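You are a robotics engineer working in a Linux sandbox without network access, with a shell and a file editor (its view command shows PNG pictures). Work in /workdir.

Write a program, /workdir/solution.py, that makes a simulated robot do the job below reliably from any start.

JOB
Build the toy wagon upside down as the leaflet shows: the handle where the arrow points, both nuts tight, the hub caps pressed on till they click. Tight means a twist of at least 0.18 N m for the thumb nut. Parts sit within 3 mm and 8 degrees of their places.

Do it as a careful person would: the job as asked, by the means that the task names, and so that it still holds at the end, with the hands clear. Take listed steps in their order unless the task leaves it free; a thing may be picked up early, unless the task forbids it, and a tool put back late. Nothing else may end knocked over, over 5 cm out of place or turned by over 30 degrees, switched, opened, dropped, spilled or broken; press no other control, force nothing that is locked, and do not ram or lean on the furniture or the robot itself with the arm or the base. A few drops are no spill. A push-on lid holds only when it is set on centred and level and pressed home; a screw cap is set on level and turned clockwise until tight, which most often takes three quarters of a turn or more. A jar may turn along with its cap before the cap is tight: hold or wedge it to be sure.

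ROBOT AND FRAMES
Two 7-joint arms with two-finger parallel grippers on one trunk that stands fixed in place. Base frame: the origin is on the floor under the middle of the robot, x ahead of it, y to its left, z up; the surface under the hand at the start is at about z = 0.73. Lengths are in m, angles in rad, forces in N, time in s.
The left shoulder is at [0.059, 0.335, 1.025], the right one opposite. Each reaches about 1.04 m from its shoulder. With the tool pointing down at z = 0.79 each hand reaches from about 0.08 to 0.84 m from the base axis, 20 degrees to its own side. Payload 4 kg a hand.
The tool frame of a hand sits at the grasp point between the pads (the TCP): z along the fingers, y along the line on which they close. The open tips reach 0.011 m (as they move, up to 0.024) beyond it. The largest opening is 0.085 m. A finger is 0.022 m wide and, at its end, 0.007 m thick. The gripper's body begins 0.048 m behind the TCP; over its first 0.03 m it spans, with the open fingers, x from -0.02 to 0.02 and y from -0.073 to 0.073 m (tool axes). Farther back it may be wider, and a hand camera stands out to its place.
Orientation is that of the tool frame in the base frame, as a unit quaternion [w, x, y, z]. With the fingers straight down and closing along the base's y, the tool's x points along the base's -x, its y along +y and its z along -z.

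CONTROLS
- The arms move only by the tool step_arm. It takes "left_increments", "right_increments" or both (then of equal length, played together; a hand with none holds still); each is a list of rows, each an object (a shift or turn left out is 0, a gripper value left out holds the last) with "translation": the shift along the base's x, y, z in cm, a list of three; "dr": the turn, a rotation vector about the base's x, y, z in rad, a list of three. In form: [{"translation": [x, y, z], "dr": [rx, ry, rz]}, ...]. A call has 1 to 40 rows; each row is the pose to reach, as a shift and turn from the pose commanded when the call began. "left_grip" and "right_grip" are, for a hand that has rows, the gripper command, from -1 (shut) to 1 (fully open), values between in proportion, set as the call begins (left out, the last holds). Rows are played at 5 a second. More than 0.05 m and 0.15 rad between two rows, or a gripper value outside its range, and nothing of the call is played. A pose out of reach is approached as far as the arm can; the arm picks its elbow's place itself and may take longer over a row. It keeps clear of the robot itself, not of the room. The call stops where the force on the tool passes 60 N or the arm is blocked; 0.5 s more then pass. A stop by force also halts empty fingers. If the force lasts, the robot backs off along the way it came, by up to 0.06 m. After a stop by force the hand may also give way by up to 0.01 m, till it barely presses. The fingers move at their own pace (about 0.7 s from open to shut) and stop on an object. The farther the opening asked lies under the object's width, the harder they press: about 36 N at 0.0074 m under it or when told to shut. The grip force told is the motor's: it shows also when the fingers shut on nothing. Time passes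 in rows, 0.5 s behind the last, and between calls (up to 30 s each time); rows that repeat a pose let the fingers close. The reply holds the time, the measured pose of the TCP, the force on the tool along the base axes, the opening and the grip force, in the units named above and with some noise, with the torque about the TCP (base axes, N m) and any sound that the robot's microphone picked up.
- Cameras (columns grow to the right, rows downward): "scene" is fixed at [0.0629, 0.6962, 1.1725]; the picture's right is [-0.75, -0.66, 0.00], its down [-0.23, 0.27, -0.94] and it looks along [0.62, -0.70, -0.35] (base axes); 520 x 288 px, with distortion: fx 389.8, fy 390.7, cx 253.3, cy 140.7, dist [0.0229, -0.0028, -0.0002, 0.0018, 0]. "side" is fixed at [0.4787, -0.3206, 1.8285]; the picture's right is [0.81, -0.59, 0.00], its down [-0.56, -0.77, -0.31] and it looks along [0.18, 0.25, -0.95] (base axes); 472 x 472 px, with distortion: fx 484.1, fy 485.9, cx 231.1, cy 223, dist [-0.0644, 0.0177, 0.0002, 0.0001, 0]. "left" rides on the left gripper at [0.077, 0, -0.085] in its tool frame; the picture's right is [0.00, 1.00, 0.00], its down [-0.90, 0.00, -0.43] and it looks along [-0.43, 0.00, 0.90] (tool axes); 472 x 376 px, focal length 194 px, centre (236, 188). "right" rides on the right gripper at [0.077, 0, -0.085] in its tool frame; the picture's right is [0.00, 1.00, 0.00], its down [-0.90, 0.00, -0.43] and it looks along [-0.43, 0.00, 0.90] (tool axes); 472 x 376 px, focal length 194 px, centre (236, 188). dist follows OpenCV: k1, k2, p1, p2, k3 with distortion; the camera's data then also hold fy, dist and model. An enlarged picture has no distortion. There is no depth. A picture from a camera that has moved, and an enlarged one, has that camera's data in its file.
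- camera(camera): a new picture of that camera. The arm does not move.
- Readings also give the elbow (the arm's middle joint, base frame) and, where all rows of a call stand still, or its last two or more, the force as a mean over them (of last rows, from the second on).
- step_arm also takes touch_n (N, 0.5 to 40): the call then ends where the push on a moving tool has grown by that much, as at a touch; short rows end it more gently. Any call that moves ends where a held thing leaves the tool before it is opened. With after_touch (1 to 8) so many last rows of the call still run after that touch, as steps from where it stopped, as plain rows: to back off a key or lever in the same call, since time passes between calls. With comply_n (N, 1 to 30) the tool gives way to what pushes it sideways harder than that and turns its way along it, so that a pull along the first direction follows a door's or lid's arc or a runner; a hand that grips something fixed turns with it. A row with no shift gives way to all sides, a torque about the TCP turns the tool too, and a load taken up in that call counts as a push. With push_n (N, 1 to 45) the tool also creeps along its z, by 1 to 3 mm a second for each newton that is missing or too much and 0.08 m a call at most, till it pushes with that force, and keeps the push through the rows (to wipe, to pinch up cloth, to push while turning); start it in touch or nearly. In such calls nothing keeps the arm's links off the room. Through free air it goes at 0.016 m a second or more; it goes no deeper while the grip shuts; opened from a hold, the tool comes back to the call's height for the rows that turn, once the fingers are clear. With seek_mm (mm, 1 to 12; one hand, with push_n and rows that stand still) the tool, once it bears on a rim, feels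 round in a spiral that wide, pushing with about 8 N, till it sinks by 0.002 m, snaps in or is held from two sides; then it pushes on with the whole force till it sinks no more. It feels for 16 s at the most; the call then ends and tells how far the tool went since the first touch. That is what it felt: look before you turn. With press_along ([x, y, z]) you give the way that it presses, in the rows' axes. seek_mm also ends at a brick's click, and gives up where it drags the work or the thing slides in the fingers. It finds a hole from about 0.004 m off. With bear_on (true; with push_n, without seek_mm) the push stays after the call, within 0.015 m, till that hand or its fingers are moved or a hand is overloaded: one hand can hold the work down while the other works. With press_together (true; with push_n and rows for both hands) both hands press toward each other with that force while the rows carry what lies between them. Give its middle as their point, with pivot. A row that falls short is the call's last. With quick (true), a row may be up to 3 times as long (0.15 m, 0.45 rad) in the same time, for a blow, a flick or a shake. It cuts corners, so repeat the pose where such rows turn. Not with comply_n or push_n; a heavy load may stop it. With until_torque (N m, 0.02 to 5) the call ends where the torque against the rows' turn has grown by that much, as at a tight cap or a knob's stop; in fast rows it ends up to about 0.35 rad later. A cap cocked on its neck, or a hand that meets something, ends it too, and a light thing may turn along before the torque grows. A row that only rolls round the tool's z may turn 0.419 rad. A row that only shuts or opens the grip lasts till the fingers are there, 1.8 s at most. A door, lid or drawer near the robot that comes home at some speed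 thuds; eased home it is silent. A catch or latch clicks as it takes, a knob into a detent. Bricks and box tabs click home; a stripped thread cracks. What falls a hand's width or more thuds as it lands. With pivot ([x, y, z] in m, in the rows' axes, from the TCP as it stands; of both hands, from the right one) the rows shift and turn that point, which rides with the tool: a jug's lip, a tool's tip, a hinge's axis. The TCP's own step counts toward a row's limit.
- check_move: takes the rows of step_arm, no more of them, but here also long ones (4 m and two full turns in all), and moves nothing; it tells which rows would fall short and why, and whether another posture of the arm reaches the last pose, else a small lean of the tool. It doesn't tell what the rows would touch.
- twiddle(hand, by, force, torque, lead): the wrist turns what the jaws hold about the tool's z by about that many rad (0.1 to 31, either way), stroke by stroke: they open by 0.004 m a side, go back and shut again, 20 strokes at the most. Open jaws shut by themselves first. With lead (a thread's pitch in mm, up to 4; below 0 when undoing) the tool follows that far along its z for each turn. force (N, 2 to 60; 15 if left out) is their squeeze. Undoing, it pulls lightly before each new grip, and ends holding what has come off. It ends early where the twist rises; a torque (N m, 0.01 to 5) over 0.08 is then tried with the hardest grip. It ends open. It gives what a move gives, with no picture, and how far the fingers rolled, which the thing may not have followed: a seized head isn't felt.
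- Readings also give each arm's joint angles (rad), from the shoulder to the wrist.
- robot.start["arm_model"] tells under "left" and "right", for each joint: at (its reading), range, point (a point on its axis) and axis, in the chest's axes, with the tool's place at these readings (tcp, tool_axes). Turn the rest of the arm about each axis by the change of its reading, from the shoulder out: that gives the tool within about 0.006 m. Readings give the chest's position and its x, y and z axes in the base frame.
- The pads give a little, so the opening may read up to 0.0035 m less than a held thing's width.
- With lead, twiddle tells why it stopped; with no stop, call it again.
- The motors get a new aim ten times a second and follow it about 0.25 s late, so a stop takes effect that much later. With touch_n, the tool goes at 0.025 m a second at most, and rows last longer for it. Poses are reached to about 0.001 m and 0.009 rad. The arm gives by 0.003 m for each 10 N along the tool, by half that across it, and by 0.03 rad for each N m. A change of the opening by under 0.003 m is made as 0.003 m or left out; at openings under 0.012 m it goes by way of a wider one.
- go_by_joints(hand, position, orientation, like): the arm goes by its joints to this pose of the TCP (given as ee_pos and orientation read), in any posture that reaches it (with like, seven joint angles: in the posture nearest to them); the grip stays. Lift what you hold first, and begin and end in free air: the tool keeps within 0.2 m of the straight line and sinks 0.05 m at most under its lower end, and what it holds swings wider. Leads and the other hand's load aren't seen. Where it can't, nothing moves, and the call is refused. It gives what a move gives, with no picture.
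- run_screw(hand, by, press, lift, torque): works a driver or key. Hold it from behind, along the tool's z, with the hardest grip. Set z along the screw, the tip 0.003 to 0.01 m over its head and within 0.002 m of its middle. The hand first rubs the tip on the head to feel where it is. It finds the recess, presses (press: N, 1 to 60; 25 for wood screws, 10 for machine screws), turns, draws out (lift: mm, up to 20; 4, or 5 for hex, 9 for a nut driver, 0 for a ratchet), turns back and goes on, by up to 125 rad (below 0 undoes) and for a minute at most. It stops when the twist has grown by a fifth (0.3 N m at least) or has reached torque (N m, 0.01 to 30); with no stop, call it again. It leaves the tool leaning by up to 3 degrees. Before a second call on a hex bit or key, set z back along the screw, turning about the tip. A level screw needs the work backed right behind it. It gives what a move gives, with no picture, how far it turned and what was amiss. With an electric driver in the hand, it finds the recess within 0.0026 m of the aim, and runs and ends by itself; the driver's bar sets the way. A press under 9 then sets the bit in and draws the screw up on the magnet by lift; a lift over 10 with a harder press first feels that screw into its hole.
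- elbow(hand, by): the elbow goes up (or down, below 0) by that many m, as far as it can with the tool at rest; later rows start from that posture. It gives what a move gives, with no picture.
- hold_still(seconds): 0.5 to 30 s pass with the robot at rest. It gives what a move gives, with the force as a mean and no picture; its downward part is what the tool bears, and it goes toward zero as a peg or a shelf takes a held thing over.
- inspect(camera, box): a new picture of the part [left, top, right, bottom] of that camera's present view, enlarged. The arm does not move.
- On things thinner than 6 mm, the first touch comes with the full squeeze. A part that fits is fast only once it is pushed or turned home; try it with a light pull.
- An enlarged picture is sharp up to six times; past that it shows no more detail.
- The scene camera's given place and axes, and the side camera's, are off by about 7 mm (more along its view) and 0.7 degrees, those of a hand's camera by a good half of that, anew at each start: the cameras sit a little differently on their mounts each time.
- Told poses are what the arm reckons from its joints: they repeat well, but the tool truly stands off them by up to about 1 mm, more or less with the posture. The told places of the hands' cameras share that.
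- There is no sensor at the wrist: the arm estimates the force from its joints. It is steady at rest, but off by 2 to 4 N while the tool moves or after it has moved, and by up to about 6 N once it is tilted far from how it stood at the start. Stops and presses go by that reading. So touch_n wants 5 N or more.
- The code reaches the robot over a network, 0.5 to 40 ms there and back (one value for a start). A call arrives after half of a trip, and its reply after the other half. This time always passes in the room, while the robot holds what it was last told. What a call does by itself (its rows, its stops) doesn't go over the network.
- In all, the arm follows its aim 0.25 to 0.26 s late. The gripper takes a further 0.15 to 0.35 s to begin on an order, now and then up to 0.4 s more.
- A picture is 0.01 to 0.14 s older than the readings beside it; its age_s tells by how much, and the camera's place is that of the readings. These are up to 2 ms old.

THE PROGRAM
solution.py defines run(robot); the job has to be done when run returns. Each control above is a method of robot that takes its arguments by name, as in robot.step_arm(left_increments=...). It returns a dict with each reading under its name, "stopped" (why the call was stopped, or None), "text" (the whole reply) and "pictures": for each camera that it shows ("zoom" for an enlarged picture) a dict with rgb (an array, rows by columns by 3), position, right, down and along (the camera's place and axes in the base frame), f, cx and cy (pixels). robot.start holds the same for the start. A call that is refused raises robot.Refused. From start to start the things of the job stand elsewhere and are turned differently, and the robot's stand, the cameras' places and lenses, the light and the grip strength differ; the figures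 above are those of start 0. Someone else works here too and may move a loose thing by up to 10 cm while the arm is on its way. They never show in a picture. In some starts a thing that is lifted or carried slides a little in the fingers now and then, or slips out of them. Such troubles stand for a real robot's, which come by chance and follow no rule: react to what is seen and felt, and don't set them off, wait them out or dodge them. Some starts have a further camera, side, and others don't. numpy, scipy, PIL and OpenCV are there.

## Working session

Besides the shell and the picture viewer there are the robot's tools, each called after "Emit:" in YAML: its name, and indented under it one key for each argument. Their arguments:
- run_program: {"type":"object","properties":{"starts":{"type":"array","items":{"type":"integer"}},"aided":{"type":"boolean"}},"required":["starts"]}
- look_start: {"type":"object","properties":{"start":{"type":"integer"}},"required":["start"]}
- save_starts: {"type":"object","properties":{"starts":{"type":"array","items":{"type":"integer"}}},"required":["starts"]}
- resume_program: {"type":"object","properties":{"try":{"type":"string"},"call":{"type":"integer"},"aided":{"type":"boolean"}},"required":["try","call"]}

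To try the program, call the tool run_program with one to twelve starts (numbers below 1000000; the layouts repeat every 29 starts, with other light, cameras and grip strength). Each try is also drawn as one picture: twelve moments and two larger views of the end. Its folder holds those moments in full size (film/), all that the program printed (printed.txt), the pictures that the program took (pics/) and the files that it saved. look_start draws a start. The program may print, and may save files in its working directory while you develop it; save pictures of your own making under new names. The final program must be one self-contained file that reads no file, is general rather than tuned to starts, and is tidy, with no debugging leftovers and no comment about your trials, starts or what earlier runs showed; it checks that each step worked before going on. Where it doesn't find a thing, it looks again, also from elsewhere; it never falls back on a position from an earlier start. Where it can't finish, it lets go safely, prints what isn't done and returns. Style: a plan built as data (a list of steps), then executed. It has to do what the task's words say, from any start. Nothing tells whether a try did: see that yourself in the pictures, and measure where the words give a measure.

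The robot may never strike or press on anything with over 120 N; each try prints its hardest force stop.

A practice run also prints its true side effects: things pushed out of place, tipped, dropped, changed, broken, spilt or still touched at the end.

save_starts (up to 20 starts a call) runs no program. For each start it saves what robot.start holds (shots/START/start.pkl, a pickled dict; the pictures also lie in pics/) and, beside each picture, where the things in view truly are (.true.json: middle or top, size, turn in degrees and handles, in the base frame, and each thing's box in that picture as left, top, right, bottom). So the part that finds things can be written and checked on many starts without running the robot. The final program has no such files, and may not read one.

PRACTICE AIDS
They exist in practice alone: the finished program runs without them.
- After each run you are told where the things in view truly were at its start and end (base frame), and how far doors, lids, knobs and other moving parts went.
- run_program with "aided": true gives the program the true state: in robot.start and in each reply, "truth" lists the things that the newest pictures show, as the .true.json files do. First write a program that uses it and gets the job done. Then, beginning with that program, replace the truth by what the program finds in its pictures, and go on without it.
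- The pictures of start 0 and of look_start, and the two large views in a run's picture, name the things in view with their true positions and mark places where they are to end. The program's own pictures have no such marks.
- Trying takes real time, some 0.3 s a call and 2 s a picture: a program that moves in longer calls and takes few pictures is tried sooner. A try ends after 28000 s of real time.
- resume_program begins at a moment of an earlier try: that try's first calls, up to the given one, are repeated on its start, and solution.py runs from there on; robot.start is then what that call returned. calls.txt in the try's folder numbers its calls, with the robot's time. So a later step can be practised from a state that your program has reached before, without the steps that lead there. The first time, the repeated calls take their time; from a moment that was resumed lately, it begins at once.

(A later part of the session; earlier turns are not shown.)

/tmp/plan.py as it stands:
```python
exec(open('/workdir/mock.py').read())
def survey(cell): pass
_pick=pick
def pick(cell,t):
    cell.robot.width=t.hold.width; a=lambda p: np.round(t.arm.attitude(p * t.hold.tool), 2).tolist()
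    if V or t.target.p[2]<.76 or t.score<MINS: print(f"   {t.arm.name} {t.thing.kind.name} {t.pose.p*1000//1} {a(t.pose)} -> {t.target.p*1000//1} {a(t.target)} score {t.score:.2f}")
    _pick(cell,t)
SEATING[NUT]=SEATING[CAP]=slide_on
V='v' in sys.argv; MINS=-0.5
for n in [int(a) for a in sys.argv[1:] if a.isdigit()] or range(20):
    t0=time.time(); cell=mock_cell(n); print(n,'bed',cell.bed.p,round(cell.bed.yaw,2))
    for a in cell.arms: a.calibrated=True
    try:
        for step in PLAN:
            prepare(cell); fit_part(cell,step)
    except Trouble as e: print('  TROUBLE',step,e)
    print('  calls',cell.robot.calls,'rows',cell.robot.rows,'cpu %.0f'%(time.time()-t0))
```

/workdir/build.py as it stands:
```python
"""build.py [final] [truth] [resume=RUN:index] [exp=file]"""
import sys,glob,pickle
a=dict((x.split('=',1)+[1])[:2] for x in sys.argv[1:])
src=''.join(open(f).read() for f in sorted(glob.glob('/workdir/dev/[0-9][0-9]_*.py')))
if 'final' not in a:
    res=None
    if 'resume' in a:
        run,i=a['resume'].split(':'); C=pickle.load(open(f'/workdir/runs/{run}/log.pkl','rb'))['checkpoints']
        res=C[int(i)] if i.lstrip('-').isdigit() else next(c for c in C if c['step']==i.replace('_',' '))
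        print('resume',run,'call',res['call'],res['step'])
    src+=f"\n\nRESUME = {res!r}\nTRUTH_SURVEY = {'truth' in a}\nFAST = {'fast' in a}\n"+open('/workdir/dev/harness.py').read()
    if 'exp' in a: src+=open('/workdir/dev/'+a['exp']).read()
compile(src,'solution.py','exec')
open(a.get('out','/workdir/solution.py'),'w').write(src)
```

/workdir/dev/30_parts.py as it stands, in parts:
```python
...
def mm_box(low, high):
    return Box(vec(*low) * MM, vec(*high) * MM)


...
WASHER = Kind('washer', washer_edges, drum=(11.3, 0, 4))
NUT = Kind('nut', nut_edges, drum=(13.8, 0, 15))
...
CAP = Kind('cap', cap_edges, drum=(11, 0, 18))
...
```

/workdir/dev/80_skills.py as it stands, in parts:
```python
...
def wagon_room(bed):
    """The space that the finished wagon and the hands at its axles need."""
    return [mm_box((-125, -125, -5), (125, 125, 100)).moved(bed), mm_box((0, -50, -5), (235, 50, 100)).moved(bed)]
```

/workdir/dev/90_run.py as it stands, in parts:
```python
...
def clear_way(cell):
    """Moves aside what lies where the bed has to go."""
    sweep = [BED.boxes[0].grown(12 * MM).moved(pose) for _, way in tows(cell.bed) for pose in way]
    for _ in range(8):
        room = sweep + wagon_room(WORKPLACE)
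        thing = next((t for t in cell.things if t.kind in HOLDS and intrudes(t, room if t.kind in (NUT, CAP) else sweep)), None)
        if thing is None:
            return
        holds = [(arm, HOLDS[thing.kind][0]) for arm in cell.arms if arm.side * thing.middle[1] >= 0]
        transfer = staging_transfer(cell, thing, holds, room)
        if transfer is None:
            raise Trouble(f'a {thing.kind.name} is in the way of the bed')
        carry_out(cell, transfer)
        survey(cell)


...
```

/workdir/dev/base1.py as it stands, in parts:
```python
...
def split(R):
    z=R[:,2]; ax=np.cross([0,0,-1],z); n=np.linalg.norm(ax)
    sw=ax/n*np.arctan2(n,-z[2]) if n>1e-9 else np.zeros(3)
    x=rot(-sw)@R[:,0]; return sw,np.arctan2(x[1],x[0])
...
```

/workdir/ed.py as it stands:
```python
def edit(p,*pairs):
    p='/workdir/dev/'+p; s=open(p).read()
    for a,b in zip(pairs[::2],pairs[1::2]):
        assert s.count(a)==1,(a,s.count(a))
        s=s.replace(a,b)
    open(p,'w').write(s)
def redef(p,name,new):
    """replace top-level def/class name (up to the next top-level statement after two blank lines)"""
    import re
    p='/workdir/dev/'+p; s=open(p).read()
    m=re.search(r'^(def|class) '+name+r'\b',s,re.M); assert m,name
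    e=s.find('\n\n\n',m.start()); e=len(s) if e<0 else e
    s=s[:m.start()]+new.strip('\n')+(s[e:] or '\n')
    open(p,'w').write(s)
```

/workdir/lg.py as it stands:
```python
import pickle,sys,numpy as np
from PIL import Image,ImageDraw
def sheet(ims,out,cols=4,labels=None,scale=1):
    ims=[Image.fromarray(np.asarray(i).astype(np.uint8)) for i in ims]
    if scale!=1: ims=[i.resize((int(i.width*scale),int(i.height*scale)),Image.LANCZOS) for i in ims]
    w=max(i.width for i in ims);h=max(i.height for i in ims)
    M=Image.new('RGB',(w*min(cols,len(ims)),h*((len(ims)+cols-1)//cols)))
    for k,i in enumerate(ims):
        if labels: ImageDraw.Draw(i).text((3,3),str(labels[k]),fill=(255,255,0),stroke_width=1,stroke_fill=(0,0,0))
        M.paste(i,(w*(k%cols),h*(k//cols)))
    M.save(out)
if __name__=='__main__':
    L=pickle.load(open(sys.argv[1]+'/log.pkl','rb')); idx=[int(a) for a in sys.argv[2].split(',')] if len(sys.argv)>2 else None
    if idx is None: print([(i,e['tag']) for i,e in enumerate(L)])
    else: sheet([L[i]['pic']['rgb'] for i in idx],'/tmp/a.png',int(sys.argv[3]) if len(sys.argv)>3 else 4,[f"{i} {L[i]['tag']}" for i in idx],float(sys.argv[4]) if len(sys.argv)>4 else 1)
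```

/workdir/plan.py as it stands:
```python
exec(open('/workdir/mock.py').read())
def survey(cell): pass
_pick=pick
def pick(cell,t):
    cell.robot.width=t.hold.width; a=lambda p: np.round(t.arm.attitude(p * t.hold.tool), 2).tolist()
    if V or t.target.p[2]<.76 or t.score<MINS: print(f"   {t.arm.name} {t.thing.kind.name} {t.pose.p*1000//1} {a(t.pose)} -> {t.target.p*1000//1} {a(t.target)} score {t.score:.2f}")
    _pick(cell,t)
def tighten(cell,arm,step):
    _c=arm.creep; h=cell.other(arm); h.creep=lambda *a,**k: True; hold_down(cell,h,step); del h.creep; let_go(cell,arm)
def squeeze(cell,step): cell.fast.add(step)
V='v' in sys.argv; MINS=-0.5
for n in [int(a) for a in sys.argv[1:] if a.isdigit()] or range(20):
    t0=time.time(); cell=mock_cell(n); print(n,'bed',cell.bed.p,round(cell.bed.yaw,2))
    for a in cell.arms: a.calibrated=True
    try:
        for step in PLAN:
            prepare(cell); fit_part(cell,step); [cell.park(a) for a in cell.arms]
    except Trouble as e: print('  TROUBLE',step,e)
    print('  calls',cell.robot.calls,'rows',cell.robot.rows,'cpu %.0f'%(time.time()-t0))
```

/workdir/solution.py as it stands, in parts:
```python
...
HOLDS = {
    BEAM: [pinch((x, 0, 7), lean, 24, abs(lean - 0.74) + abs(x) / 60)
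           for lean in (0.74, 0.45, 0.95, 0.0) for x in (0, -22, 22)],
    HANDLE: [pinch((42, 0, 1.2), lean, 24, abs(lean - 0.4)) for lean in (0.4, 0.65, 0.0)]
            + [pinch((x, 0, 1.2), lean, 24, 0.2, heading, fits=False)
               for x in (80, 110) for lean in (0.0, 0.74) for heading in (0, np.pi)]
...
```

```bash
cd /workdir && python3 - <<'E'
from ed import *
edit('80_skills.py', "mm_box((0, -50, -5), (235, 50, 100))", "mm_box((0, -70, -5), (330, 70, 100))")
edit('90_run.py', "room if t.kind in (NUT, CAP) else sweep", "room if t.kind in (WASHER, NUT, CAP) else sweep",
"holds = [(arm, HOLDS[thing.kind][0]) for arm in cell.arms if arm.side * thing.middle[1] >= 0]",
"holds = [(arm, hold) for arm, hold in product(cell.arms, HOLDS[thing.kind])\n                 if arm.side * thing.middle[1] >= 0 and hold.fits and (hold.sink or hold.cost < 0.1)]")
E
sed -i 's/MINS=-0.5/MINS=-2/' plan.py
(python3 plan.py 0 1 2 3 4 5 6 7 8 9 > /tmp/p1.txt 2>&1 & python3 plan.py 10 11 12 13 14 15 16 17 18 19 > /tmp/p2.txt 2>&1; wait); cat /tmp/p1.txt /tmp/p2.txt | grep -v 'cap \|nut \|beam ' | cut -c1-150; python3 build.py truth fast
```

```text
0 bed [0.71 0.03 0.73] -0.14
   left handle [904.  83. 730.] [0.12, 0.45, -0.0] -> [765. 380. 730.] [-0.52, 0.45, -0.0] score 1.90
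  calls 318 rows 2463 cpu 19
1 bed [0.69 0.04 0.73] 0.07
   left handle [825. 181. 730.] [0.12, 0.5, -0.0] -> [765.  80. 730.] [-0.52, 0.5, -0.0] score 1.95
  calls 344 rows 2650 cpu 23
2 bed [0.68 0.   0.73] 0.12
   left handle [803. 135. 730.] [0.05, 0.5, -0.0] -> [765.  80. 730.] [-0.52, 0.5, -0.0] score 1.95
  calls 353 rows 2638 cpu 19
3 bed [ 0.68 -0.03  0.73] 0.21
   left handle [820. 209. 730.] [-0.05, 0.3, -0.0] -> [765. 320. 730.] [-0.52, 0.3, -0.0] score 1.79
  calls 327 rows 2538 cpu 19
4 bed [ 0.68 -0.02  0.73] -0.66
   left handle [830. 124. 730.] [0.02, 0.5, -0.0] -> [765. 320. 730.] [-0.52, 0.5, -0.0] score 1.90
  calls 328 rows 2544 cpu 19
5 bed [0.67 0.02 0.73] -0.59
   left handle [893. 160. 730.] [-0.05, 0.45, -0.0] -> [765.  80. 730.] [-0.52, 0.45, -0.0] score 1.73
  calls 319 rows 2519 cpu 17
6 bed [ 0.65 -0.03  0.73] 0.05
   left handle [805.  88. 730.] [0.07, 0.5, -0.0] -> [765.  80. 730.] [-0.52, 0.5, -0.0] score 1.95
  calls 339 rows 2643 cpu 22
7 bed [0.64 0.03 0.73] -0.44
   left handle [851.  30. 730.] [0.05, 0.3, -0.0] -> [765. 320. 730.] [-0.52, 0.3, -0.0] score 1.79
  calls 340 rows 2588 cpu 22
8 bed [ 0.65 -0.02  0.73] -0.1
   left handle [877.  41. 730.] [0.23, 0.3, -0.0] -> [615. 200. 730.] [-0.52, 0.3, -0.0] score 1.95
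  calls 321 rows 2515 cpu 17
9 bed [0.64 0.   0.73] -0.02
   right washer [827. -76. 738.] [0.7, 0.45, -0.0] -> [ 650. -200.  730.] [1.05, 0.45, -0.0] score 1.87
   left handle [856. 204. 730.] [0.35, 0.15, -0.0] -> [620. 375. 730.] [-1.05, 0.15, -0.0] score 1.87
  calls 338 rows 2560 cpu 22
10 bed [ 0.66 -0.04  0.73] -0.3
   left handle [908.  97. 730.] [0.58, 0.5, -0.0] -> [765.  80. 730.] [-0.52, 0.5, -0.0] score 1.95
  calls 332 rows 2583 cpu 18
11 bed [ 0.68 -0.03  0.73] 0.0
   right washer [857. -75. 738.] [0.87, 0.6, -0.0] -> [ 770. -320.  730.] [0.7, 0.6, -0.0] score 1.86
   left handle [813. 197. 730.] [-0.12, 0.5, -0.0] -> [765. 290. 730.] [-0.52, 0.5, -0.0] score 1.91
   right washer [ 864. -124.  738.] [1.22, 0.9, -0.0] -> [528. -16. 800.] [1.85, 0.9, -0.0] score -2.43
  calls 329 rows 2535 cpu 18
12 bed [0.67 0.02 0.73] -0.47
   left handle [880. 189. 730.] [0.49, 0.5, -0.0] -> [765. 170. 730.] [-0.52, 0.5, -0.0] score 1.93
  calls 310 rows 2407 cpu 17
13 bed [ 0.65 -0.03  0.73] -0.52
   left handle [866.  66. 730.] [-0.35, 0.6, -0.0] -> [765. 290. 730.] [-0.52, 0.6, -0.0] score 1.88
  calls 321 rows 2465 cpu 16
14 bed [ 0.64 -0.01  0.73] 0.58
   left handle [832. 208. 730.] [0.05, 0.3, -0.0] -> [765. 290. 730.] [-0.52, 0.3, -0.0] score 1.93
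  calls 333 rows 2582 cpu 18
15 bed [ 0.71 -0.02  0.73] -0.02
   left handle [823. 143. 730.] [-0.0, 0.5, -0.0] -> [765.  80. 730.] [-0.52, 0.5, -0.0] score 1.95
  calls 318 rows 2476 cpu 18
16 bed [ 0.65 -0.04  0.73] 0.58
   left handle [824. 137. 730.] [-0.05, 0.5, -0.0] -> [650. 285. 730.] [-1.05, 0.5, -0.0] score 1.86
  calls 318 rows 2458 cpu 18
17 bed [0.65 0.01 0.73] 0.37
   left handle [853. 194. 730.] [0.21, 0.3, -0.0] -> [765. 320. 730.] [-0.52, 0.3, -0.0] score 1.79
  calls 316 rows 2480 cpu 18
18 bed [0.71 0.02 0.73] 0.17
   left handle [824. 204. 730.] [-0.07, 0.3, -0.0] -> [765.  80. 730.] [-0.52, 0.3, -0.0] score 1.96
  calls 329 rows 2575 cpu 19
19 bed [ 0.67 -0.05  0.73] 0.44
   left handle [822. 155. 730.] [0.02, 0.3, -0.0] -> [765. 260. 730.] [-0.52, 0.3, -0.0] score 1.93
   right washer [ 825. -261.  738.] [0.17, 0.45, -0.0] -> [667. -15. 811.] [0.17, 0.45, -0.0] score -2.40
  calls 322 rows 2471 cpu 20
```

Emit:
run_program:
  starts: [31,33,34,37,40,43,47,48]
  aided: true

```text
start 31: the program ran to its end; ended at 543 s after 378 calls; force stops 0; side effects: none; picture: runs/022_start31/film.png
truly, at the start (base frame, m): wagon bed middle [0.677, 0.001, 0.778], turned -83.0 degrees; axle beam middle [0.586, 0.297, 0.747], turned -97.0 degrees; wagon wheel middle [0.713, 0.29, 0.764], turned -178.0 degrees; wagon wheel middle [0.716, 0.224, 0.764], turned -178.0 degrees; thick washer middle [0.836, -0.135, 0.74], turned -88.0 degrees; axle beam middle [0.551, -0.224, 0.747], turned -90.0 degrees; wagon wheel middle [0.741, -0.207, 0.764], turned 4.0 degrees; wagon wheel middle [0.746, -0.273, 0.764], turned 4.0 degrees; thick washer middle [0.838, -0.185, 0.74], turned -88.0 degrees; wagon handle middle [0.8, 0.207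, 0.736], turned 3.0 degrees; hub cap middle [0.556, 0.149, 0.739], turned -127.0 degrees; hub cap middle [0.53, 0.282, 0.739], turned -115.0 degrees; thumb nut middle [0.632, -0.328, 0.737], turned -97.0 degrees; hub cap middle [0.731, -0.127, 0.739], turned -91.0 degrees; hub cap middle [0.663, -0.192, 0.739], turned -53.0 degrees; thumb nut middle [0.819, -0.315, 0.737], turned -57.0 degrees
truly, at the end (base frame, m): wagon bed middle [0.598, -0.01, 0.778], turned -85.0 degrees; axle beam middle [0.668, -0.004, 0.787], turned -85.0 degrees; wagon wheel middle [0.713, 0.29, 0.764], turned -178.0 degrees; wagon wheel middle [0.716, 0.224, 0.764], turned -178.0 degrees; thick washer middle [0.527, -0.016, 0.802], turned -58.0 degrees; axle beam middle [0.528, -0.016, 0.787], turned -85.0 degrees; wagon wheel middle [0.741, -0.207, 0.764], turned 4.0 degrees; wagon wheel middle [0.746, -0.273, 0.764], turned 4.0 degrees; thick washer middle [0.668, -0.004, 0.816], turned -50.0 degrees; wagon handle middle [0.738, 0.002, 0.798], turned -85.0 degrees; hub cap middle [0.556, 0.149, 0.739], turned -127.0 degrees; hub cap middle [0.53, 0.282, 0.739], turned -115.0 degrees; thumb nut middle [0.528, -0.017, 0.817], turned -12.0 degrees; hub cap middle [0.651, -0.26, 0.739], turned -90.0 degrees; hub cap middle [0.663, -0.192, 0.739], turned -53.0 degrees; thumb nut middle [0.819, -0.315, 0.737], turned -61.0 degrees
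 File "solution.py", line 1399, in accomplish
    raise Trouble(f'{step}: {reason}')
<run_path>.Trouble: front nut: the nut sits askew in the fingers

start 33: the program ran to its end; ended at 522 s after 361 calls; force stops 0; side effects: none; picture: runs/022_start33/film.png
truly, at the start (base frame, m): wagon bed middle [0.68, -0.023, 0.778], turned -128.0 degrees; axle beam middle [0.526, 0.283, 0.747], turned -89.0 degrees; wagon wheel middle [0.744, 0.224, 0.764], turned 166.0 degrees; wagon wheel middle [0.728, 0.16, 0.764], turned 166.0 degrees; thick washer middle [0.84, -0.247, 0.74], turned -85.0 degrees; axle beam middle [0.516, -0.26, 0.747], turned -84.0 degrees; wagon wheel middle [0.706, -0.21, 0.764], turned 8.0 degrees; wagon wheel middle [0.715, -0.275, 0.764], turned 8.0 degrees; thick washer middle [0.844, -0.297, 0.74], turned -85.0 degrees; wagon handle middle [0.829, 0.196, 0.736], turned 1.0 degrees; hub cap middle [0.652, 0.209, 0.739], turned -95.0 degrees; hub cap middle [0.638, 0.31, 0.739], turned -94.0 degrees; thumb nut middle [0.655, -0.397, 0.737], turned -105.0 degrees; hub cap middle [0.624, -0.178, 0.739], turned -56.0 degrees; hub cap middle [0.645, -0.292, 0.739], turned -109.0 degrees; thumb nut middle [0.781, -0.325, 0.737], turned -74.0 degrees
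truly, at the end (base frame, m): wagon bed middle [0.598, -0.01, 0.778], turned -94.0 degrees; axle beam middle [0.667, -0.015, 0.787], turned -94.0 degrees; wagon wheel middle [0.744, 0.224, 0.764], turned 166.0 degrees; wagon wheel middle [0.728, 0.16, 0.764], turned 166.0 degrees; thick washer middle [0.528, -0.005, 0.802], turned -47.0 degrees; axle beam middle [0.528, -0.005, 0.787], turned -94.0 degrees; wagon wheel middle [0.706, -0.21, 0.764], turned 8.0 degrees; wagon wheel middle [0.715, -0.275, 0.764], turned 8.0 degrees; thick washer middle [0.668, -0.016, 0.816], turned -58.0 degrees; wagon handle middle [0.738, -0.021, 0.798], turned -94.0 degrees; hub cap middle [0.652, 0.209, 0.739], turned -95.0 degrees; hub cap middle [0.638, 0.31, 0.739], turned -94.0 degrees; thumb nut middle [0.528, -0.005, 0.817], turned -28.0 degrees; hub cap middle [0.624, -0.178, 0.739], turned -56.0 degrees; hub cap middle [0.645, -0.292, 0.739], turned -109.0 degrees; thumb nut middle [0.78, -0.327, 0.737], turned -78.0 degrees
 File "solution.py", line 1399, in accomplish
    raise Trouble(f'{step}: {reason}')
<run_path>.Trouble: front nut: the nut sits askew in the fingers

start 34: the program ran to its end; ended at 482 s after 348 calls; force stops 0; side effects: none; picture: runs/022_start34/film.png
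truly, at the start (base frame, m): wagon bed middle [0.671, 0.016, 0.778], turned -124.0 degrees; axle beam middle [0.542, 0.237, 0.747], turned -100.0 degrees; wagon wheel middle [0.739, 0.251, 0.764], turned 164.0 degrees; wagon wheel middle [0.72, 0.188, 0.764], turned 164.0 degrees; thick washer middle [0.932, -0.169, 0.74], turned -105.0 degrees; axle beam middle [0.573, -0.307, 0.747], turned -108.0 degrees; wagon wheel middle [0.736, -0.19, 0.764], turned 1.0 degrees; wagon wheel middle [0.737, -0.256, 0.764], turned 1.0 degrees; thick washer middle [0.919, -0.217, 0.74], turned -105.0 degrees; wagon handle middle [0.897, 0.232, 0.736], turned -3.0 degrees; hub cap middle [0.654, 0.186, 0.739], turned -89.0 degrees; hub cap middle [0.598, 0.225, 0.739], turned -122.0 degrees; thumb nut middle [0.643, -0.359, 0.737], turned -76.0 degrees; hub cap middle [0.741, -0.128, 0.739], turned -89.0 degrees; hub cap middle [0.59, -0.162, 0.739], turned -89.0 degrees; thumb nut middle [0.791, -0.339, 0.737], turned -120.0 degrees
truly, at the end (base frame, m): wagon bed middle [0.598, -0.022, 0.778], turned -95.0 degrees; axle beam middle [0.528, -0.016, 0.787], turned -96.0 degrees; wagon wheel middle [0.739, 0.251, 0.764], turned 164.0 degrees; wagon wheel middle [0.72, 0.188, 0.764], turned 164.0 degrees; thick washer middle [0.668, -0.03, 0.816], turned -60.0 degrees; axle beam middle [0.668, -0.03, 0.787], turned -96.0 degrees; wagon wheel middle [0.736, -0.19, 0.764], turned 1.0 degrees; wagon wheel middle [0.737, -0.256, 0.764], turned 1.0 degrees; thick washer middle [0.528, -0.016, 0.802], turned -48.0 degrees; wagon handle middle [0.738, -0.036, 0.798], turned -95.0 degrees; hub cap middle [0.654, 0.186, 0.739], turned -89.0 degrees; hub cap middle [0.598, 0.225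, 0.739], turned -122.0 degrees; thumb nut middle [0.528, -0.016, 0.817], turned -1.0 degrees; hub cap middle [0.741, -0.128, 0.739], turned -89.0 degrees; hub cap middle [0.59, -0.162, 0.739], turned -89.0 degrees; thumb nut middle [0.793, -0.342, 0.737], turned -113.0 degrees
 File "solution.py", line 1399, in accomplish
    raise Trouble(f'{step}: {reason}')
<run_path>.Trouble: front nut: the nut sits askew in the fingers

start 37: the program ran to its end; ended at 808 s after 519 calls; force stops 0; side effects: none; picture: runs/022_start37/film.png
truly, at the start (base frame, m): wagon bed middle [0.645, -0.02, 0.778], turned -96.0 degrees; axle beam middle [0.584, 0.152, 0.747], turned -112.0 degrees; wagon wheel middle [0.731, 0.24, 0.764], turned -177.0 degrees; wagon wheel middle [0.735, 0.174, 0.764], turned -177.0 degrees; thick washer middle [0.865, -0.196, 0.74], turned -71.0 degrees; axle beam middle [0.561, -0.243, 0.747], turned -93.0 degrees; wagon wheel middle [0.742, -0.227, 0.764], turned -31.0 degrees; wagon wheel middle [0.708, -0.284, 0.764], turned -31.0 degrees; thick washer middle [0.881, -0.243, 0.74], turned -71.0 degrees; wagon handle middle [0.861, 0.111, 0.736], turned 13.0 degrees; hub cap middle [0.763, 0.101, 0.739], turned -114.0 degrees; hub cap middle [0.576, 0.297, 0.739], turned -115.0 degrees; thumb nut middle [0.613, -0.367, 0.737], turned -121.0 degrees; hub cap middle [0.713, -0.159, 0.739], turned -95.0 degrees; hub cap middle [0.629, -0.24, 0.739], turned -58.0 degrees; thumb nut middle [0.709, -0.39, 0.737], turned -82.0 degrees
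truly, at the end (base frame, m): wagon bed middle [0.6, 0.0, 0.778], turned -97.0 degrees; axle beam middle [0.67, -0.008, 0.787], turned -97.0 degrees; wagon wheel middle [0.679, 0.064, 0.787], turned -7.0 degrees; wagon wheel middle [0.539, 0.082, 0.787], turned -5.0 degrees; thick washer middle [0.531, 0.009, 0.802], turned 56.0 degrees; axle beam middle [0.531, 0.009, 0.787], turned -96.0 degrees; wagon wheel middle [0.523, -0.064, 0.787], turned -6.0 degrees; wagon wheel middle [0.66, -0.08, 0.787], turned -7.0 degrees; thick washer middle [0.67, -0.009, 0.818], turned 48.0 degrees; wagon handle middle [0.74, -0.019, 0.8], turned -98.0 degrees; hub cap middle [0.541, 0.101, 0.788], turned -6.0 degrees; hub cap middle [0.681, 0.084, 0.788], turned -7.0 degrees; thumb nut middle [0.531, 0.008, 0.817], turned -48.0 degrees; hub cap middle [0.658, -0.1, 0.788], turned -7.0 degrees; hub cap middle [0.521, -0.083, 0.788], turned 174.0 degrees; thumb nut middle [0.67, -0.009, 0.829], turned -48.0 degrees

start 40: the program ran to its end; ended at 479 s after 331 calls; force stops 0; side effects: none; picture: runs/022_start40/film.png
truly, at the start (base frame, m): wagon bed middle [0.682, -0.03, 0.778], turned -90.0 degrees; axle beam middle [0.541, 0.161, 0.747], turned -105.0 degrees; wagon wheel middle [0.703, 0.21, 0.764], turned -176.0 degrees; wagon wheel middle [0.707, 0.144, 0.764], turned -176.0 degrees; thick washer middle [0.857, -0.074, 0.74], turned -82.0 degrees; axle beam middle [0.524, -0.247, 0.747], turned -100.0 degrees; wagon wheel middle [0.747, -0.185, 0.764], turned 0.0 degrees; wagon wheel middle [0.747, -0.251, 0.764], turned 0.0 degrees; thick washer middle [0.864, -0.124, 0.74], turned -82.0 degrees; wagon handle middle [0.821, 0.269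, 0.736], turned -7.0 degrees; hub cap middle [0.604, 0.149, 0.739], turned -108.0 degrees; hub cap middle [0.673, 0.297, 0.739], turned -83.0 degrees; thumb nut middle [0.583, -0.306, 0.737], turned -110.0 degrees; hub cap middle [0.666, -0.217, 0.739], turned -119.0 degrees; hub cap middle [0.667, -0.175, 0.739], turned -90.0 degrees; thumb nut middle [0.833, -0.369, 0.737], turned -98.0 degrees
truly, at the end (base frame, m): wagon bed middle [0.599, -0.015, 0.778], turned -91.0 degrees; axle beam middle [0.529, -0.014, 0.787], turned -91.0 degrees; wagon wheel middle [0.703, 0.21, 0.764], turned -176.0 degrees; wagon wheel middle [0.707, 0.144, 0.764], turned -176.0 degrees; thick washer middle [0.67, -0.016, 0.816], turned -111.0 degrees; axle beam middle [0.67, -0.016, 0.787], turned -91.0 degrees; wagon wheel middle [0.747, -0.185, 0.764], turned 0.0 degrees; wagon wheel middle [0.747, -0.251, 0.764], turned 0.0 degrees; thick washer middle [0.53, -0.015, 0.802], turned -45.0 degrees; wagon handle middle [0.74, -0.017, 0.798], turned -91.0 degrees; hub cap middle [0.604, 0.149, 0.739], turned -108.0 degrees; hub cap middle [0.673, 0.297, 0.739], turned -83.0 degrees; thumb nut middle [0.529, -0.015, 0.817], turned -41.0 degrees; hub cap middle [0.666, -0.217, 0.739], turned -119.0 degrees; hub cap middle [0.667, -0.175, 0.739], turned -90.0 degrees; thumb nut middle [0.834, -0.372, 0.737], turned -98.0 degrees
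 File "solution.py", line 1399, in accomplish
    raise Trouble(f'{step}: {reason}')
<run_path>.Trouble: front nut: the nut sits askew in the fingers

start 43: the program ran to its end; ended at 877 s after 560 calls; force stops 0; side effects: none; picture: runs/022_start43/film.png
truly, at the start (base frame, m): wagon bed middle [0.644, -0.009, 0.778], turned -57.0 degrees; axle beam middle [0.535, 0.269, 0.747], turned -101.0 degrees; wagon wheel middle [0.72, 0.213, 0.764], turned -174.0 degrees; wagon wheel middle [0.727, 0.148, 0.764], turned -174.0 degrees; thick washer middle [0.85, -0.153, 0.74], turned -75.0 degrees; axle beam middle [0.571, -0.23, 0.747], turned -95.0 degrees; wagon wheel middle [0.733, -0.222, 0.764], turned 2.0 degrees; wagon wheel middle [0.735, -0.288, 0.764], turned 2.0 degrees; thick washer middle [0.863, -0.201, 0.74], turned -75.0 degrees; wagon handle middle [0.829, 0.28, 0.736], turned 3.0 degrees; hub cap middle [0.622, 0.227, 0.739], turned -122.0 degrees; hub cap middle [0.68, 0.307, 0.739], turned -73.0 degrees; thumb nut middle [0.576, -0.379, 0.737], turned -79.0 degrees; hub cap middle [0.663, -0.191, 0.739], turned -69.0 degrees; hub cap middle [0.624, -0.301, 0.739], turned -104.0 degrees; thumb nut middle [0.651, -0.406, 0.737], turned -113.0 degrees
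truly, at the end (base frame, m): wagon bed middle [0.595, 0.006, 0.778], turned -89.0 degrees; axle beam middle [0.525, 0.005, 0.787], turned -89.0 degrees; wagon wheel middle [0.664, 0.081, 0.787], turned -179.0 degrees; wagon wheel middle [0.524, 0.078, 0.787], turned -179.0 degrees; thick washer middle [0.525, 0.004, 0.802], turned 64.0 degrees; axle beam middle [0.665, 0.008, 0.787], turned -89.0 degrees; wagon wheel middle [0.526, -0.068, 0.787], turned 1.0 degrees; wagon wheel middle [0.665, -0.066, 0.787], turned 0.0 degrees; thick washer middle [0.665, 0.008, 0.816], turned 56.0 degrees; wagon handle middle [0.736, 0.007, 0.798], turned -90.0 degrees; hub cap middle [0.524, 0.098, 0.788], turned 1.0 degrees; hub cap middle [0.663, 0.101, 0.788], turned -179.0 degrees; thumb nut middle [0.525, 0.005, 0.817], turned 1.0 degrees; hub cap middle [0.526, -0.088, 0.788], turned -179.0 degrees; hub cap middle [0.666, -0.085, 0.788], turned 1.0 degrees; thumb nut middle [0.665, 0.007, 0.829], turned -92.0 degrees

start 47: the program ran to its end; ended at 870 s after 545 calls; force stops 0; side effects: none; picture: runs/022_start47/film.png
truly, at the start (base frame, m): wagon bed middle [0.713, 0.02, 0.778], turned -80.0 degrees; axle beam middle [0.534, 0.211, 0.747], turned -94.0 degrees; wagon wheel middle [0.738, 0.323, 0.764], turned 177.0 degrees; wagon wheel middle [0.735, 0.257, 0.764], turned 177.0 degrees; thick washer middle [0.821, -0.192, 0.74], turned -83.0 degrees; axle beam middle [0.575, -0.213, 0.747], turned -83.0 degrees; wagon wheel middle [0.713, -0.2, 0.764], turned 13.0 degrees; wagon wheel middle [0.728, -0.265, 0.764], turned 13.0 degrees; thick washer middle [0.827, -0.242, 0.74], turned -83.0 degrees; wagon handle middle [0.83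, 0.276, 0.736], turned -4.0 degrees; hub cap middle [0.648, 0.138, 0.739], turned -101.0 degrees; hub cap middle [0.653, 0.229, 0.739], turned -87.0 degrees; thumb nut middle [0.583, -0.36, 0.737], turned -122.0 degrees; hub cap middle [0.632, -0.128, 0.739], turned -68.0 degrees; hub cap middle [0.653, -0.295, 0.739], turned -126.0 degrees; thumb nut middle [0.772, -0.353, 0.737], turned -88.0 degrees
truly, at the end (base frame, m): wagon bed middle [0.594, -0.011, 0.778], turned -83.0 degrees; axle beam middle [0.663, -0.001, 0.787], turned -83.0 degrees; wagon wheel middle [0.654, 0.071, 0.787], turned 8.0 degrees; wagon wheel middle [0.516, 0.053, 0.787], turned 7.0 degrees; thick washer middle [0.524, -0.019, 0.802], turned -40.0 degrees; axle beam middle [0.525, -0.02, 0.787], turned -83.0 degrees; wagon wheel middle [0.534, -0.092, 0.787], turned 7.0 degrees; wagon wheel middle [0.672, -0.074, 0.787], turned 7.0 degrees; thick washer middle [0.664, -0.002, 0.819], turned 63.0 degrees; wagon handle middle [0.734, 0.007, 0.801], turned -83.0 degrees; hub cap middle [0.513, 0.073, 0.788], turned 7.0 degrees; hub cap middle [0.652, 0.091, 0.788], turned -172.0 degrees; thumb nut middle [0.525, -0.019, 0.817], turned -36.0 degrees; hub cap middle [0.674, -0.093, 0.788], turned -173.0 degrees; hub cap middle [0.536, -0.112, 0.788], turned 7.0 degrees; thumb nut middle [0.664, -0.002, 0.829], turned -50.0 degrees

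start 48: the program ran to its end; ended at 490 s after 354 calls; force stops 0; side effects: none; picture: runs/022_start48/film.png
truly, at the start (base frame, m): wagon bed middle [0.669, -0.047, 0.778], turned -65.0 degrees; axle beam middle [0.595, 0.304, 0.747], turned -82.0 degrees; wagon wheel middle [0.737, 0.184, 0.764], turned 158.0 degrees; wagon wheel middle [0.713, 0.123, 0.764], turned 158.0 degrees; thick washer middle [0.828, -0.211, 0.74], turned -93.0 degrees; axle beam middle [0.526, -0.283, 0.747], turned -103.0 degrees; wagon wheel middle [0.755, -0.192, 0.764], turned 0.0 degrees; wagon wheel middle [0.755, -0.258, 0.764], turned 0.0 degrees; thick washer middle [0.825, -0.261, 0.74], turned -93.0 degrees; wagon handle middle [0.821, 0.227, 0.736], turned 1.0 degrees; hub cap middle [0.526, 0.123, 0.739], turned -71.0 degrees; hub cap middle [0.689, 0.276, 0.739], turned -74.0 degrees; thumb nut middle [0.671, -0.379, 0.737], turned -81.0 degrees; hub cap middle [0.696, -0.229, 0.739], turned -71.0 degrees; hub cap middle [0.655, -0.278, 0.739], turned -76.0 degrees; thumb nut middle [0.78, -0.377, 0.737], turned -87.0 degrees
truly, at the end (base frame, m): wagon bed middle [0.598, -0.011, 0.778], turned -87.0 degrees; axle beam middle [0.668, -0.008, 0.787], turned -86.0 degrees; wagon wheel middle [0.737, 0.184, 0.764], turned 158.0 degrees; wagon wheel middle [0.713, 0.123, 0.764], turned 158.0 degrees; thick washer middle [0.528, -0.015, 0.802], turned -61.0 degrees; axle beam middle [0.528, -0.015, 0.787], turned -87.0 degrees; wagon wheel middle [0.755, -0.192, 0.764], turned 0.0 degrees; wagon wheel middle [0.755, -0.258, 0.764], turned 0.0 degrees; thick washer middle [0.668, -0.007, 0.816], turned -93.0 degrees; wagon handle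 middle [0.739, -0.003, 0.798], turned -86.0 degrees; hub cap middle [0.526, 0.123, 0.739], turned -71.0 degrees; hub cap middle [0.689, 0.276, 0.739], turned -74.0 degrees; thumb nut middle [0.528, -0.015, 0.817], turned 1.0 degrees; hub cap middle [0.696, -0.229, 0.739], turned -71.0 degrees; hub cap middle [0.655, -0.278, 0.739], turned -76.0 degrees; thumb nut middle [0.781, -0.377, 0.737], turned -78.0 degrees
 File "solution.py", line 1399, in accomplish
    raise Trouble(f'{step}: {reason}')
<run_path>.Trouble: front nut: the nut sits askew in the fingers
```

```bash
cd /workdir && for r in runs/022_*; do echo == $r $(grep END $r/out.txt); grep 'TROUBLE\|NOT SEEN' $r/out.txt | uniq -c | cut -c1-160; done; grep -h 'left the tool\|blocked\|force' runs/022_*/out.txt | cut -c1-200 | head -20
```

```text
== runs/022_start31 END 02:43:34 02:51:46 calls 378 cpu 29 real 493
      1 NOT SEEN front handle
      6 TROUBLE set_down the nut sits askew in the fingers
== runs/022_start33 END 02:43:56 02:51:43 calls 361 cpu 33 real 467
      1 NOT SEEN front handle
      6 TROUBLE set_down the nut sits askew in the fingers
== runs/022_start34 END 02:43:35 02:50:46 calls 348 cpu 26 real 431
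      1 TROUBLE pick the handle is not where it was seen
      1 NOT SEEN front handle
      4 TROUBLE set_down the nut sits askew in the fingers
      1 TROUBLE pick the nut slipped out of the fingers
      1 TROUBLE set_down the nut sits askew in the fingers
== runs/022_start37 END 02:43:35 02:58:52 calls 519 cpu 33 real 917
      1 NOT SEEN front handle
== runs/022_start40 END 02:43:55 02:51:11 calls 331 cpu 27 real 435
      1 NOT SEEN front handle
      6 TROUBLE set_down the nut sits askew in the fingers
== runs/022_start43 END 02:43:56 03:01:04 calls 560 cpu 34 real 1028
      1 NOT SEEN front handle
== runs/022_start47 END 02:43:54 03:00:54 calls 545 cpu 35 real 1020
      1 NOT SEEN front handle
== runs/022_start48 END 02:43:35 02:50:59 calls 354 cpu 30 real 445
      1 TROUBLE pick the handle is not where it was seen
      1 NOT SEEN front handle
      6 TROUBLE set_down the nut sits askew in the fingers
  #326 454s pick 4 r [ 790.3 -342.8  778.6] F [ 1.   0.2 -2.2]  sw 0.6 q 0.4 0.6 0.4 w 0.0/30  row 4 (right hand): the held thing left the tool; the commanded pose is now the measured one  
```

```bash
cd /workdir && grep -h ' exam' runs/022_*/out.txt | sed 's/exam[0-9]* //' | python3 -c "
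import sys,re,collections
D=collections.defaultdict(list)
for l in sys.stdin:
    m=re.match(r'\s*(.*) on=(\w+) sup ([\d.]+) n (\d+) off \[(.*?)\] \[(.*?)\]',l)
    D[(m[1],m[2])].append((float(m[3]),int(m[4]),[float(x) for x in m[5].split()],[float(x) for x in m[6].split()]))
for k,v in sorted(D.items(),key=lambda e:(e[0][0].split()[-1],e[0])):
    print(k,' '.join('%.2f'%a[0] for a in v[:9]),'n',v[0][1], ('dz '+' '.join('%.1f'%a[2][2] for a in v[:9])) if k[1]=='True' else '')
"; cat fv.py refit.py
```

```text
('front beam', 'False') 0.00 0.00 0.00 0.00 0.05 0.00 0.00 0.00 n 162 
('front beam', 'True') 0.97 0.95 0.95 0.93 0.95 0.96 0.92 0.95 n 162 dz 0.3 0.3 0.1 0.3 0.1 -0.2 0.2 0.2
('rear beam', 'False') 0.00 0.00 0.00 0.00 0.10 0.08 0.07 0.00 n 164 
('rear beam', 'True') 0.96 0.79 0.96 0.81 0.95 0.80 0.91 0.82 n 164 dz -0.0 0.1 0.2 -0.0 -0.0 0.2 0.1 0.1
('front left cap', 'False') 0.20 0.14 0.25 n 64 
('front left cap', 'True') 0.98 0.94 0.92 n 64 dz 1.3 0.9 1.5
('front right cap', 'False') 0.14 0.19 0.19 n 64 
('front right cap', 'True') 0.88 0.95 0.86 n 64 dz -0.5 -0.5 -0.3
('rear left cap', 'False') 0.16 0.14 0.27 n 64 
('rear left cap', 'True') 0.97 1.00 1.00 n 64 dz 0.9 0.5 1.5
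('rear right cap', 'False') 0.23 0.17 0.20 n 64 
('rear right cap', 'True') 0.91 1.00 0.92 n 64 dz -0.1 -0.5 0.3
('front handle', 'False') 0.12 0.14 0.09 0.10 0.16 0.18 0.17 0.13 0.17 n 296 
('front handle', 'True') 0.20 0.24 0.23 0.26 0.24 0.17 0.22 0.16 n 263 dz 0.5 1.1 -1.6 -1.4 -0.9 15.3 1.5 0.1
('front nut', 'False') 0.35 0.26 0.28 0.29 0.28 0.28 0.21 0.27 0.27 n 224 
('front nut', 'True') 1.00 0.99 1.00 n 224 dz 7.4 7.5 7.2
('rear nut', 'False') 0.31 0.29 0.35 0.35 0.32 0.33 0.26 0.30 n 224 
('rear nut', 'True') 0.99 0.99 0.98 0.98 0.99 0.97 0.97 0.98 n 224 dz 6.1 6.2 6.4 6.1 6.3 6.3 6.1 6.2
('front washer', 'False') 0.36 0.38 0.38 0.38 0.45 0.39 0.40 0.39 n 137 
('front washer', 'True') 0.92 0.93 0.96 0.95 0.90 0.81 0.92 0.87 n 139 dz 3.1 2.6 3.0 2.9 2.7 6.8 2.7 2.9
('rear washer', 'False') 0.54 0.48 0.58 0.56 0.52 0.54 0.49 0.55 n 87 
('rear washer', 'True') 0.88 0.82 0.87 0.88 0.82 0.77 0.89 0.89 n 129 dz 0.3 0.2 0.2 0.0 0.7 0.2 0.3 0.3
('front left wheel', 'False') 0.17 0.12 0.12 n 129 
('front left wheel', 'True') 0.92 0.95 0.95 n 129 dz -0.5 1.0 -1.2
('front right wheel', 'False') 0.09 0.13 0.17 n 129 
('front right wheel', 'True') 0.94 0.88 0.92 n 127 dz -0.7 0.5 -0.3
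('rear left wheel', 'False') 0.15 0.12 0.12 n 136 
('rear left wheel', 'True') 0.94 0.96 0.93 n 128 dz 0.7 -0.9 -0.8
('rear right wheel', 'False') 0.14 0.09 0.12 n 128 
('rear right wheel', 'True') 0.88 0.92 0.90 n 128 dz 1.3 -1.1 -0.4
"""fv.py RUN idx,idx|a-b [cols] [scale]: sheet of fits -> /tmp/a.png"""
import sys,glob,pickle
sys.path.insert(0,'/workdir')
exec(''.join(open(f).read() for f in sorted(glob.glob('/workdir/dev/[0-9][0-9]_*.py'))))
from lg import sheet
np.set_printoptions(precision=2,suppress=True,linewidth=200)
def unpack(d):
    v=View.__new__(View); v.rgb=cv2.imdecode(d['jpg'],1).astype('f4'); v.f=d['f']; v.centre=d['centre']; v.size=vec(*v.rgb.shape[1::-1])
    v.told=Pose(*d['told']); v.camera=Pose(*d['camera']); v.screens=[Box(a,b,Pose(p,R)) for a,b,p,R in d['screens']]; v.channels={}
    return v
def draw(im,v,shape,pose,col=(0,255,255),k=1):
    m=match_edges(v,shape,pose,2); ok=m.found&(np.abs(misfit(v,m,pose,0))<1.3)
    for p,o in zip(v.project(pose.at(m.points)),ok): cv2.circle(im,tuple(int(a) for a in ((p+.5)*k-.5)*16),14 if o else 22,col if o else (255,0,255),-1,cv2.LINE_AA,4)
    return im
def rgb8(v): return np.clip(v.rgb,0,255).astype('u1').copy()
def loadlog(run): return pickle.load(open(f'/workdir/runs/{run}/log.pkl','rb'))
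def idxs(s): return [i for p in s.split(',') for i in (range(int(p.split('-')[0]),int(p.split('-')[1])+1) if '-' in p else [int(p)])]
if __name__=='__main__':
    F=loadlog(sys.argv[1])['fits']; I=[i for i in idxs(sys.argv[2]) if i<len(F)]; ims=[]
    for i in I:
        v=unpack(F[i]['view']); ims.append(draw(rgb8(v),v,globals()[F[i]['shape']],Pose(*F[i]['pose'])))
    sheet(ims,'/tmp/a.png',int(sys.argv[3]) if len(sys.argv)>3 else 4,[f"{i} {F[i]['who']} {F[i]['support']:.2f}" for i in I],float(sys.argv[4]) if len(sys.argv)>4 else 1)
"""refit.py RUN idx [cols] [scale]: refit with present code"""
import sys; sys.path.insert(0,'/workdir')
A=sys.argv; exec(open('/workdir/fv.py').read().split("if __name__")[0])
F=loadlog(A[1])['fits']; ims=[]; L=[]
for i in idxs(A[2]):
    f=F[i]; v=unpack(f['view']); sh=globals()[f['shape']]; pr=Pose(*f['prior'])
    r=fit_shape([v],sh,pr,f['spread'],f['reach'],f['spins'])
    print(i,f['who'],f['shape'],'was %.2f now %.2f n %d'%(f['support'],r.support,r.count),'d',(r.pose.p-pr.p)*1000,'vs old',(r.pose.p-f['pose'][0])*1000)
    ims.append(draw(rgb8(v),v,sh,r.pose)); L.append(f"{i} {r.support:.2f}")
sheet(ims,'/tmp/a.png',int(A[3]) if len(A)>3 else 4,L,float(A[4]) if len(A)>4 else 1)
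```

```bash
cd /workdir && grep -n 'check_load nut\|pick handle_edges' runs/022_start34/out.txt runs/022_start48/out.txt runs/022_start31/out.txt | cut -c1-170 | head -32; grep -h 'wagon handle' runs/022_start31/out.txt | tail -1 | cut -c1-300
```

```text
runs/022_start34/out.txt:146:  fit23 pick handle_edges sup 0.28 n 136 at [889.7 160.5 730.1] d [-3.6  0.1  0.1] dr [ 0.  -0.   0.6]
runs/022_start34/out.txt:159:  fit24 pick handle_edges sup 0.99 n 137 at [886.6 108.8 729.7] d [ 0.4  0.4 -0.3] dr [ 0.1 -0.   0.5]
runs/022_start34/out.txt:178:  fit27 pick handle_edges sup 0.98 n 134 at [764.9  81.7 729.9] d [-0.2  0.8 -0.1] dr [-0.   0.  -0.5]
runs/022_start34/out.txt:271:  fit41 check_load nut_edges sup 1.00 n 84 at [528.6 -16.4 827.5] d [-0.1  0.3  0.4] dr [-0.1 -0.   0. ]
runs/022_start34/out.txt:272:  fit42 check_load nut_edges sup 1.00 n 84 at [528.6 -16.5 827.6] d [-0.1  0.2  0.4] dr [-0.7 -0.1  0. ]
runs/022_start34/out.txt:295:  fit44 check_load nut_edges sup 0.39 n 82 at [ 739.7 -349.9  754.2] d [-0.5 -0.3 -0.7] dr [-0. -0. -0.]
runs/022_start34/out.txt:296:  fit45 check_load nut_edges sup 0.04 n 81 at [ 738.8 -346.8  762.1] d [-1.3  2.9  7.3] dr [-6.8  5.  -0.1]
runs/022_start34/out.txt:319:  fit47 check_load nut_edges sup 0.39 n 82 at [ 739.5 -350.2  754.2] d [-0.4 -0.1 -0.7] dr [-0. -0. -0.]
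runs/022_start34/out.txt:320:  fit48 check_load nut_edges sup 0.12 n 81 at [ 740.2 -344.7  761.7] d [0.4 5.4 6.8] dr [-2.8 -0.9 -0. ]
runs/022_start34/out.txt:343:  fit50 check_load nut_edges sup 0.31 n 80 at [ 739.6 -350.7  754.5] d [-0.1 -0.3 -1.2] dr [-0.  0. -0.]
runs/022_start34/out.txt:344:  fit51 check_load nut_edges sup 0.09 n 81 at [ 738.8 -347.3  758.6] d [-0.9  3.1  2.9] dr [-4.   1.7 -0. ]
runs/022_start34/out.txt:368:  fit53 check_load nut_edges sup 0.36 n 80 at [ 739.2 -350.4  754.3] d [-1.  -0.3 -0.9] dr [-0. -0. -0.]
runs/022_start34/out.txt:369:  fit54 check_load nut_edges sup 0.07 n 81 at [ 740.4 -345.5  759.7] d [0.3 4.7 4.5] dr [-4.1  1.2 -0. ]
runs/022_start34/out.txt:409:  fit57 check_load nut_edges sup 0.21 n 80 at [ 738.4 -349.9  754.8] d [-1.4  0.3  0.1] dr [-0.1 -0.1 -0. ]
runs/022_start34/out.txt:410:  fit58 check_load nut_edges sup 0.09 n 79 at [ 738.1 -348.5  755.8] d [-1.7  1.7  1.2] dr [-8.3  7.6 -0. ]
runs/022_start48/out.txt:149:  fit23 pick handle_edges sup 1.00 n 144 at [822.1 156.8 730.1] d [-0.1  1.5  0.1] dr [ 0.1  0.  -0. ]
runs/022_start48/out.txt:168:  fit26 pick handle_edges sup 0.00 n 137 at [766.2 259.9 730. ] d [0. 0. 0.] dr [0. 0. 0.]
runs/022_start48/out.txt:181:  fit27 pick handle_edges sup 0.98 n 138 at [759.9 350.3 730.3] d [-0.3  0.4  0.3] dr [ 0.2 -0.1  0. ]
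runs/022_start48/out.txt:273:  fit41 check_load nut_edges sup 1.00 n 85 at [527.8 -14.5 827.3] d [-0.1  0.1  0.2] dr [-0.  0. -0.]
runs/022_start48/out.txt:274:  fit42 check_load nut_edges sup 1.00 n 85 at [527.7 -14.3 827.4] d [-0.1  0.3  0.4] dr [-0.1  0.1 -0. ]
runs/022_start48/out.txt:297:  fit44 check_load nut_edges sup 0.34 n 82 at [ 738.7 -380.3  753.8] d [-1.6 -0.2 -0.5] dr [-0. -0.  0.]
runs/022_start48/out.txt:298:  fit45 check_load nut_edges sup 0.11 n 81 at [ 739.4 -384.9  757. ] d [-0.8 -4.8  2.6] dr [ 2.8  0.4 -0. ]
runs/022_start48/out.txt:321:  fit47 check_load nut_edges sup 0.37 n 82 at [ 738.8 -380.7  753.5] d [-1.2 -0.9 -0.8] dr [ 0.  0. -0.]
runs/022_start48/out.txt:322:  fit48 check_load nut_edges sup 0.09 n 81 at [ 739.2 -376.8  754.8] d [-0.8  3.   0.5] dr [-4.5  3.9  0. ]
runs/022_start48/out.txt:345:  fit50 check_load nut_edges sup 0.32 n 81 at [ 739.7 -380.4  754.4] d [ 0.1 -0.5 -0.4] dr [ 0.  0. -0.]
runs/022_start48/out.txt:346:  fit51 check_load nut_edges sup 0.10 n 79 at [ 738.9 -375.3  758.9] d [-0.7  4.6  4.2] dr [-4.   1.1  0. ]
runs/022_start48/out.txt:369:  fit53 check_load nut_edges sup 0.29 n 80 at [ 740.2 -380.1  755. ] d [ 0.3 -0.3 -0.4] dr [0. 0. 0.]
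runs/022_start48/out.txt:370:  fit54 check_load nut_edges sup 0.14 n 81 at [ 741.4 -375.1  758. ] d [1.5 4.7 2.6] dr [-4.1  2.5  0. ]
runs/022_start48/out.txt:393:  fit56 check_load nut_edges sup 0.31 n 80 at [ 739.3 -380.1  754.7] d [-0.7  0.2 -0.6] dr [-0. -0.  0.]
runs/022_start48/out.txt:394:  fit57 check_load nut_edges sup 0.11 n 81 at [ 740.9 -375.6  758.7] d [0.9 4.7 3.4] dr [-3.8  1.6  0. ]
runs/022_start48/out.txt:417:  fit59 check_load nut_edges sup 0.41 n 80 at [ 738.9 -380.3  754.3] d [-0.5 -0.4 -0.7] dr [ 0.  0. -0.]
runs/022_start48/out.txt:418:  fit60 check_load nut_edges sup 0.19 n 81 at [ 739.6 -375.6  756.2] d [0.2 4.3 1.1] dr [-5.3  4.3  0. ]
```

```bash
cd /workdir && python3 fv.py 022_start34 43,44,47,57,23,42 3 1
```

```text
(no output)
```

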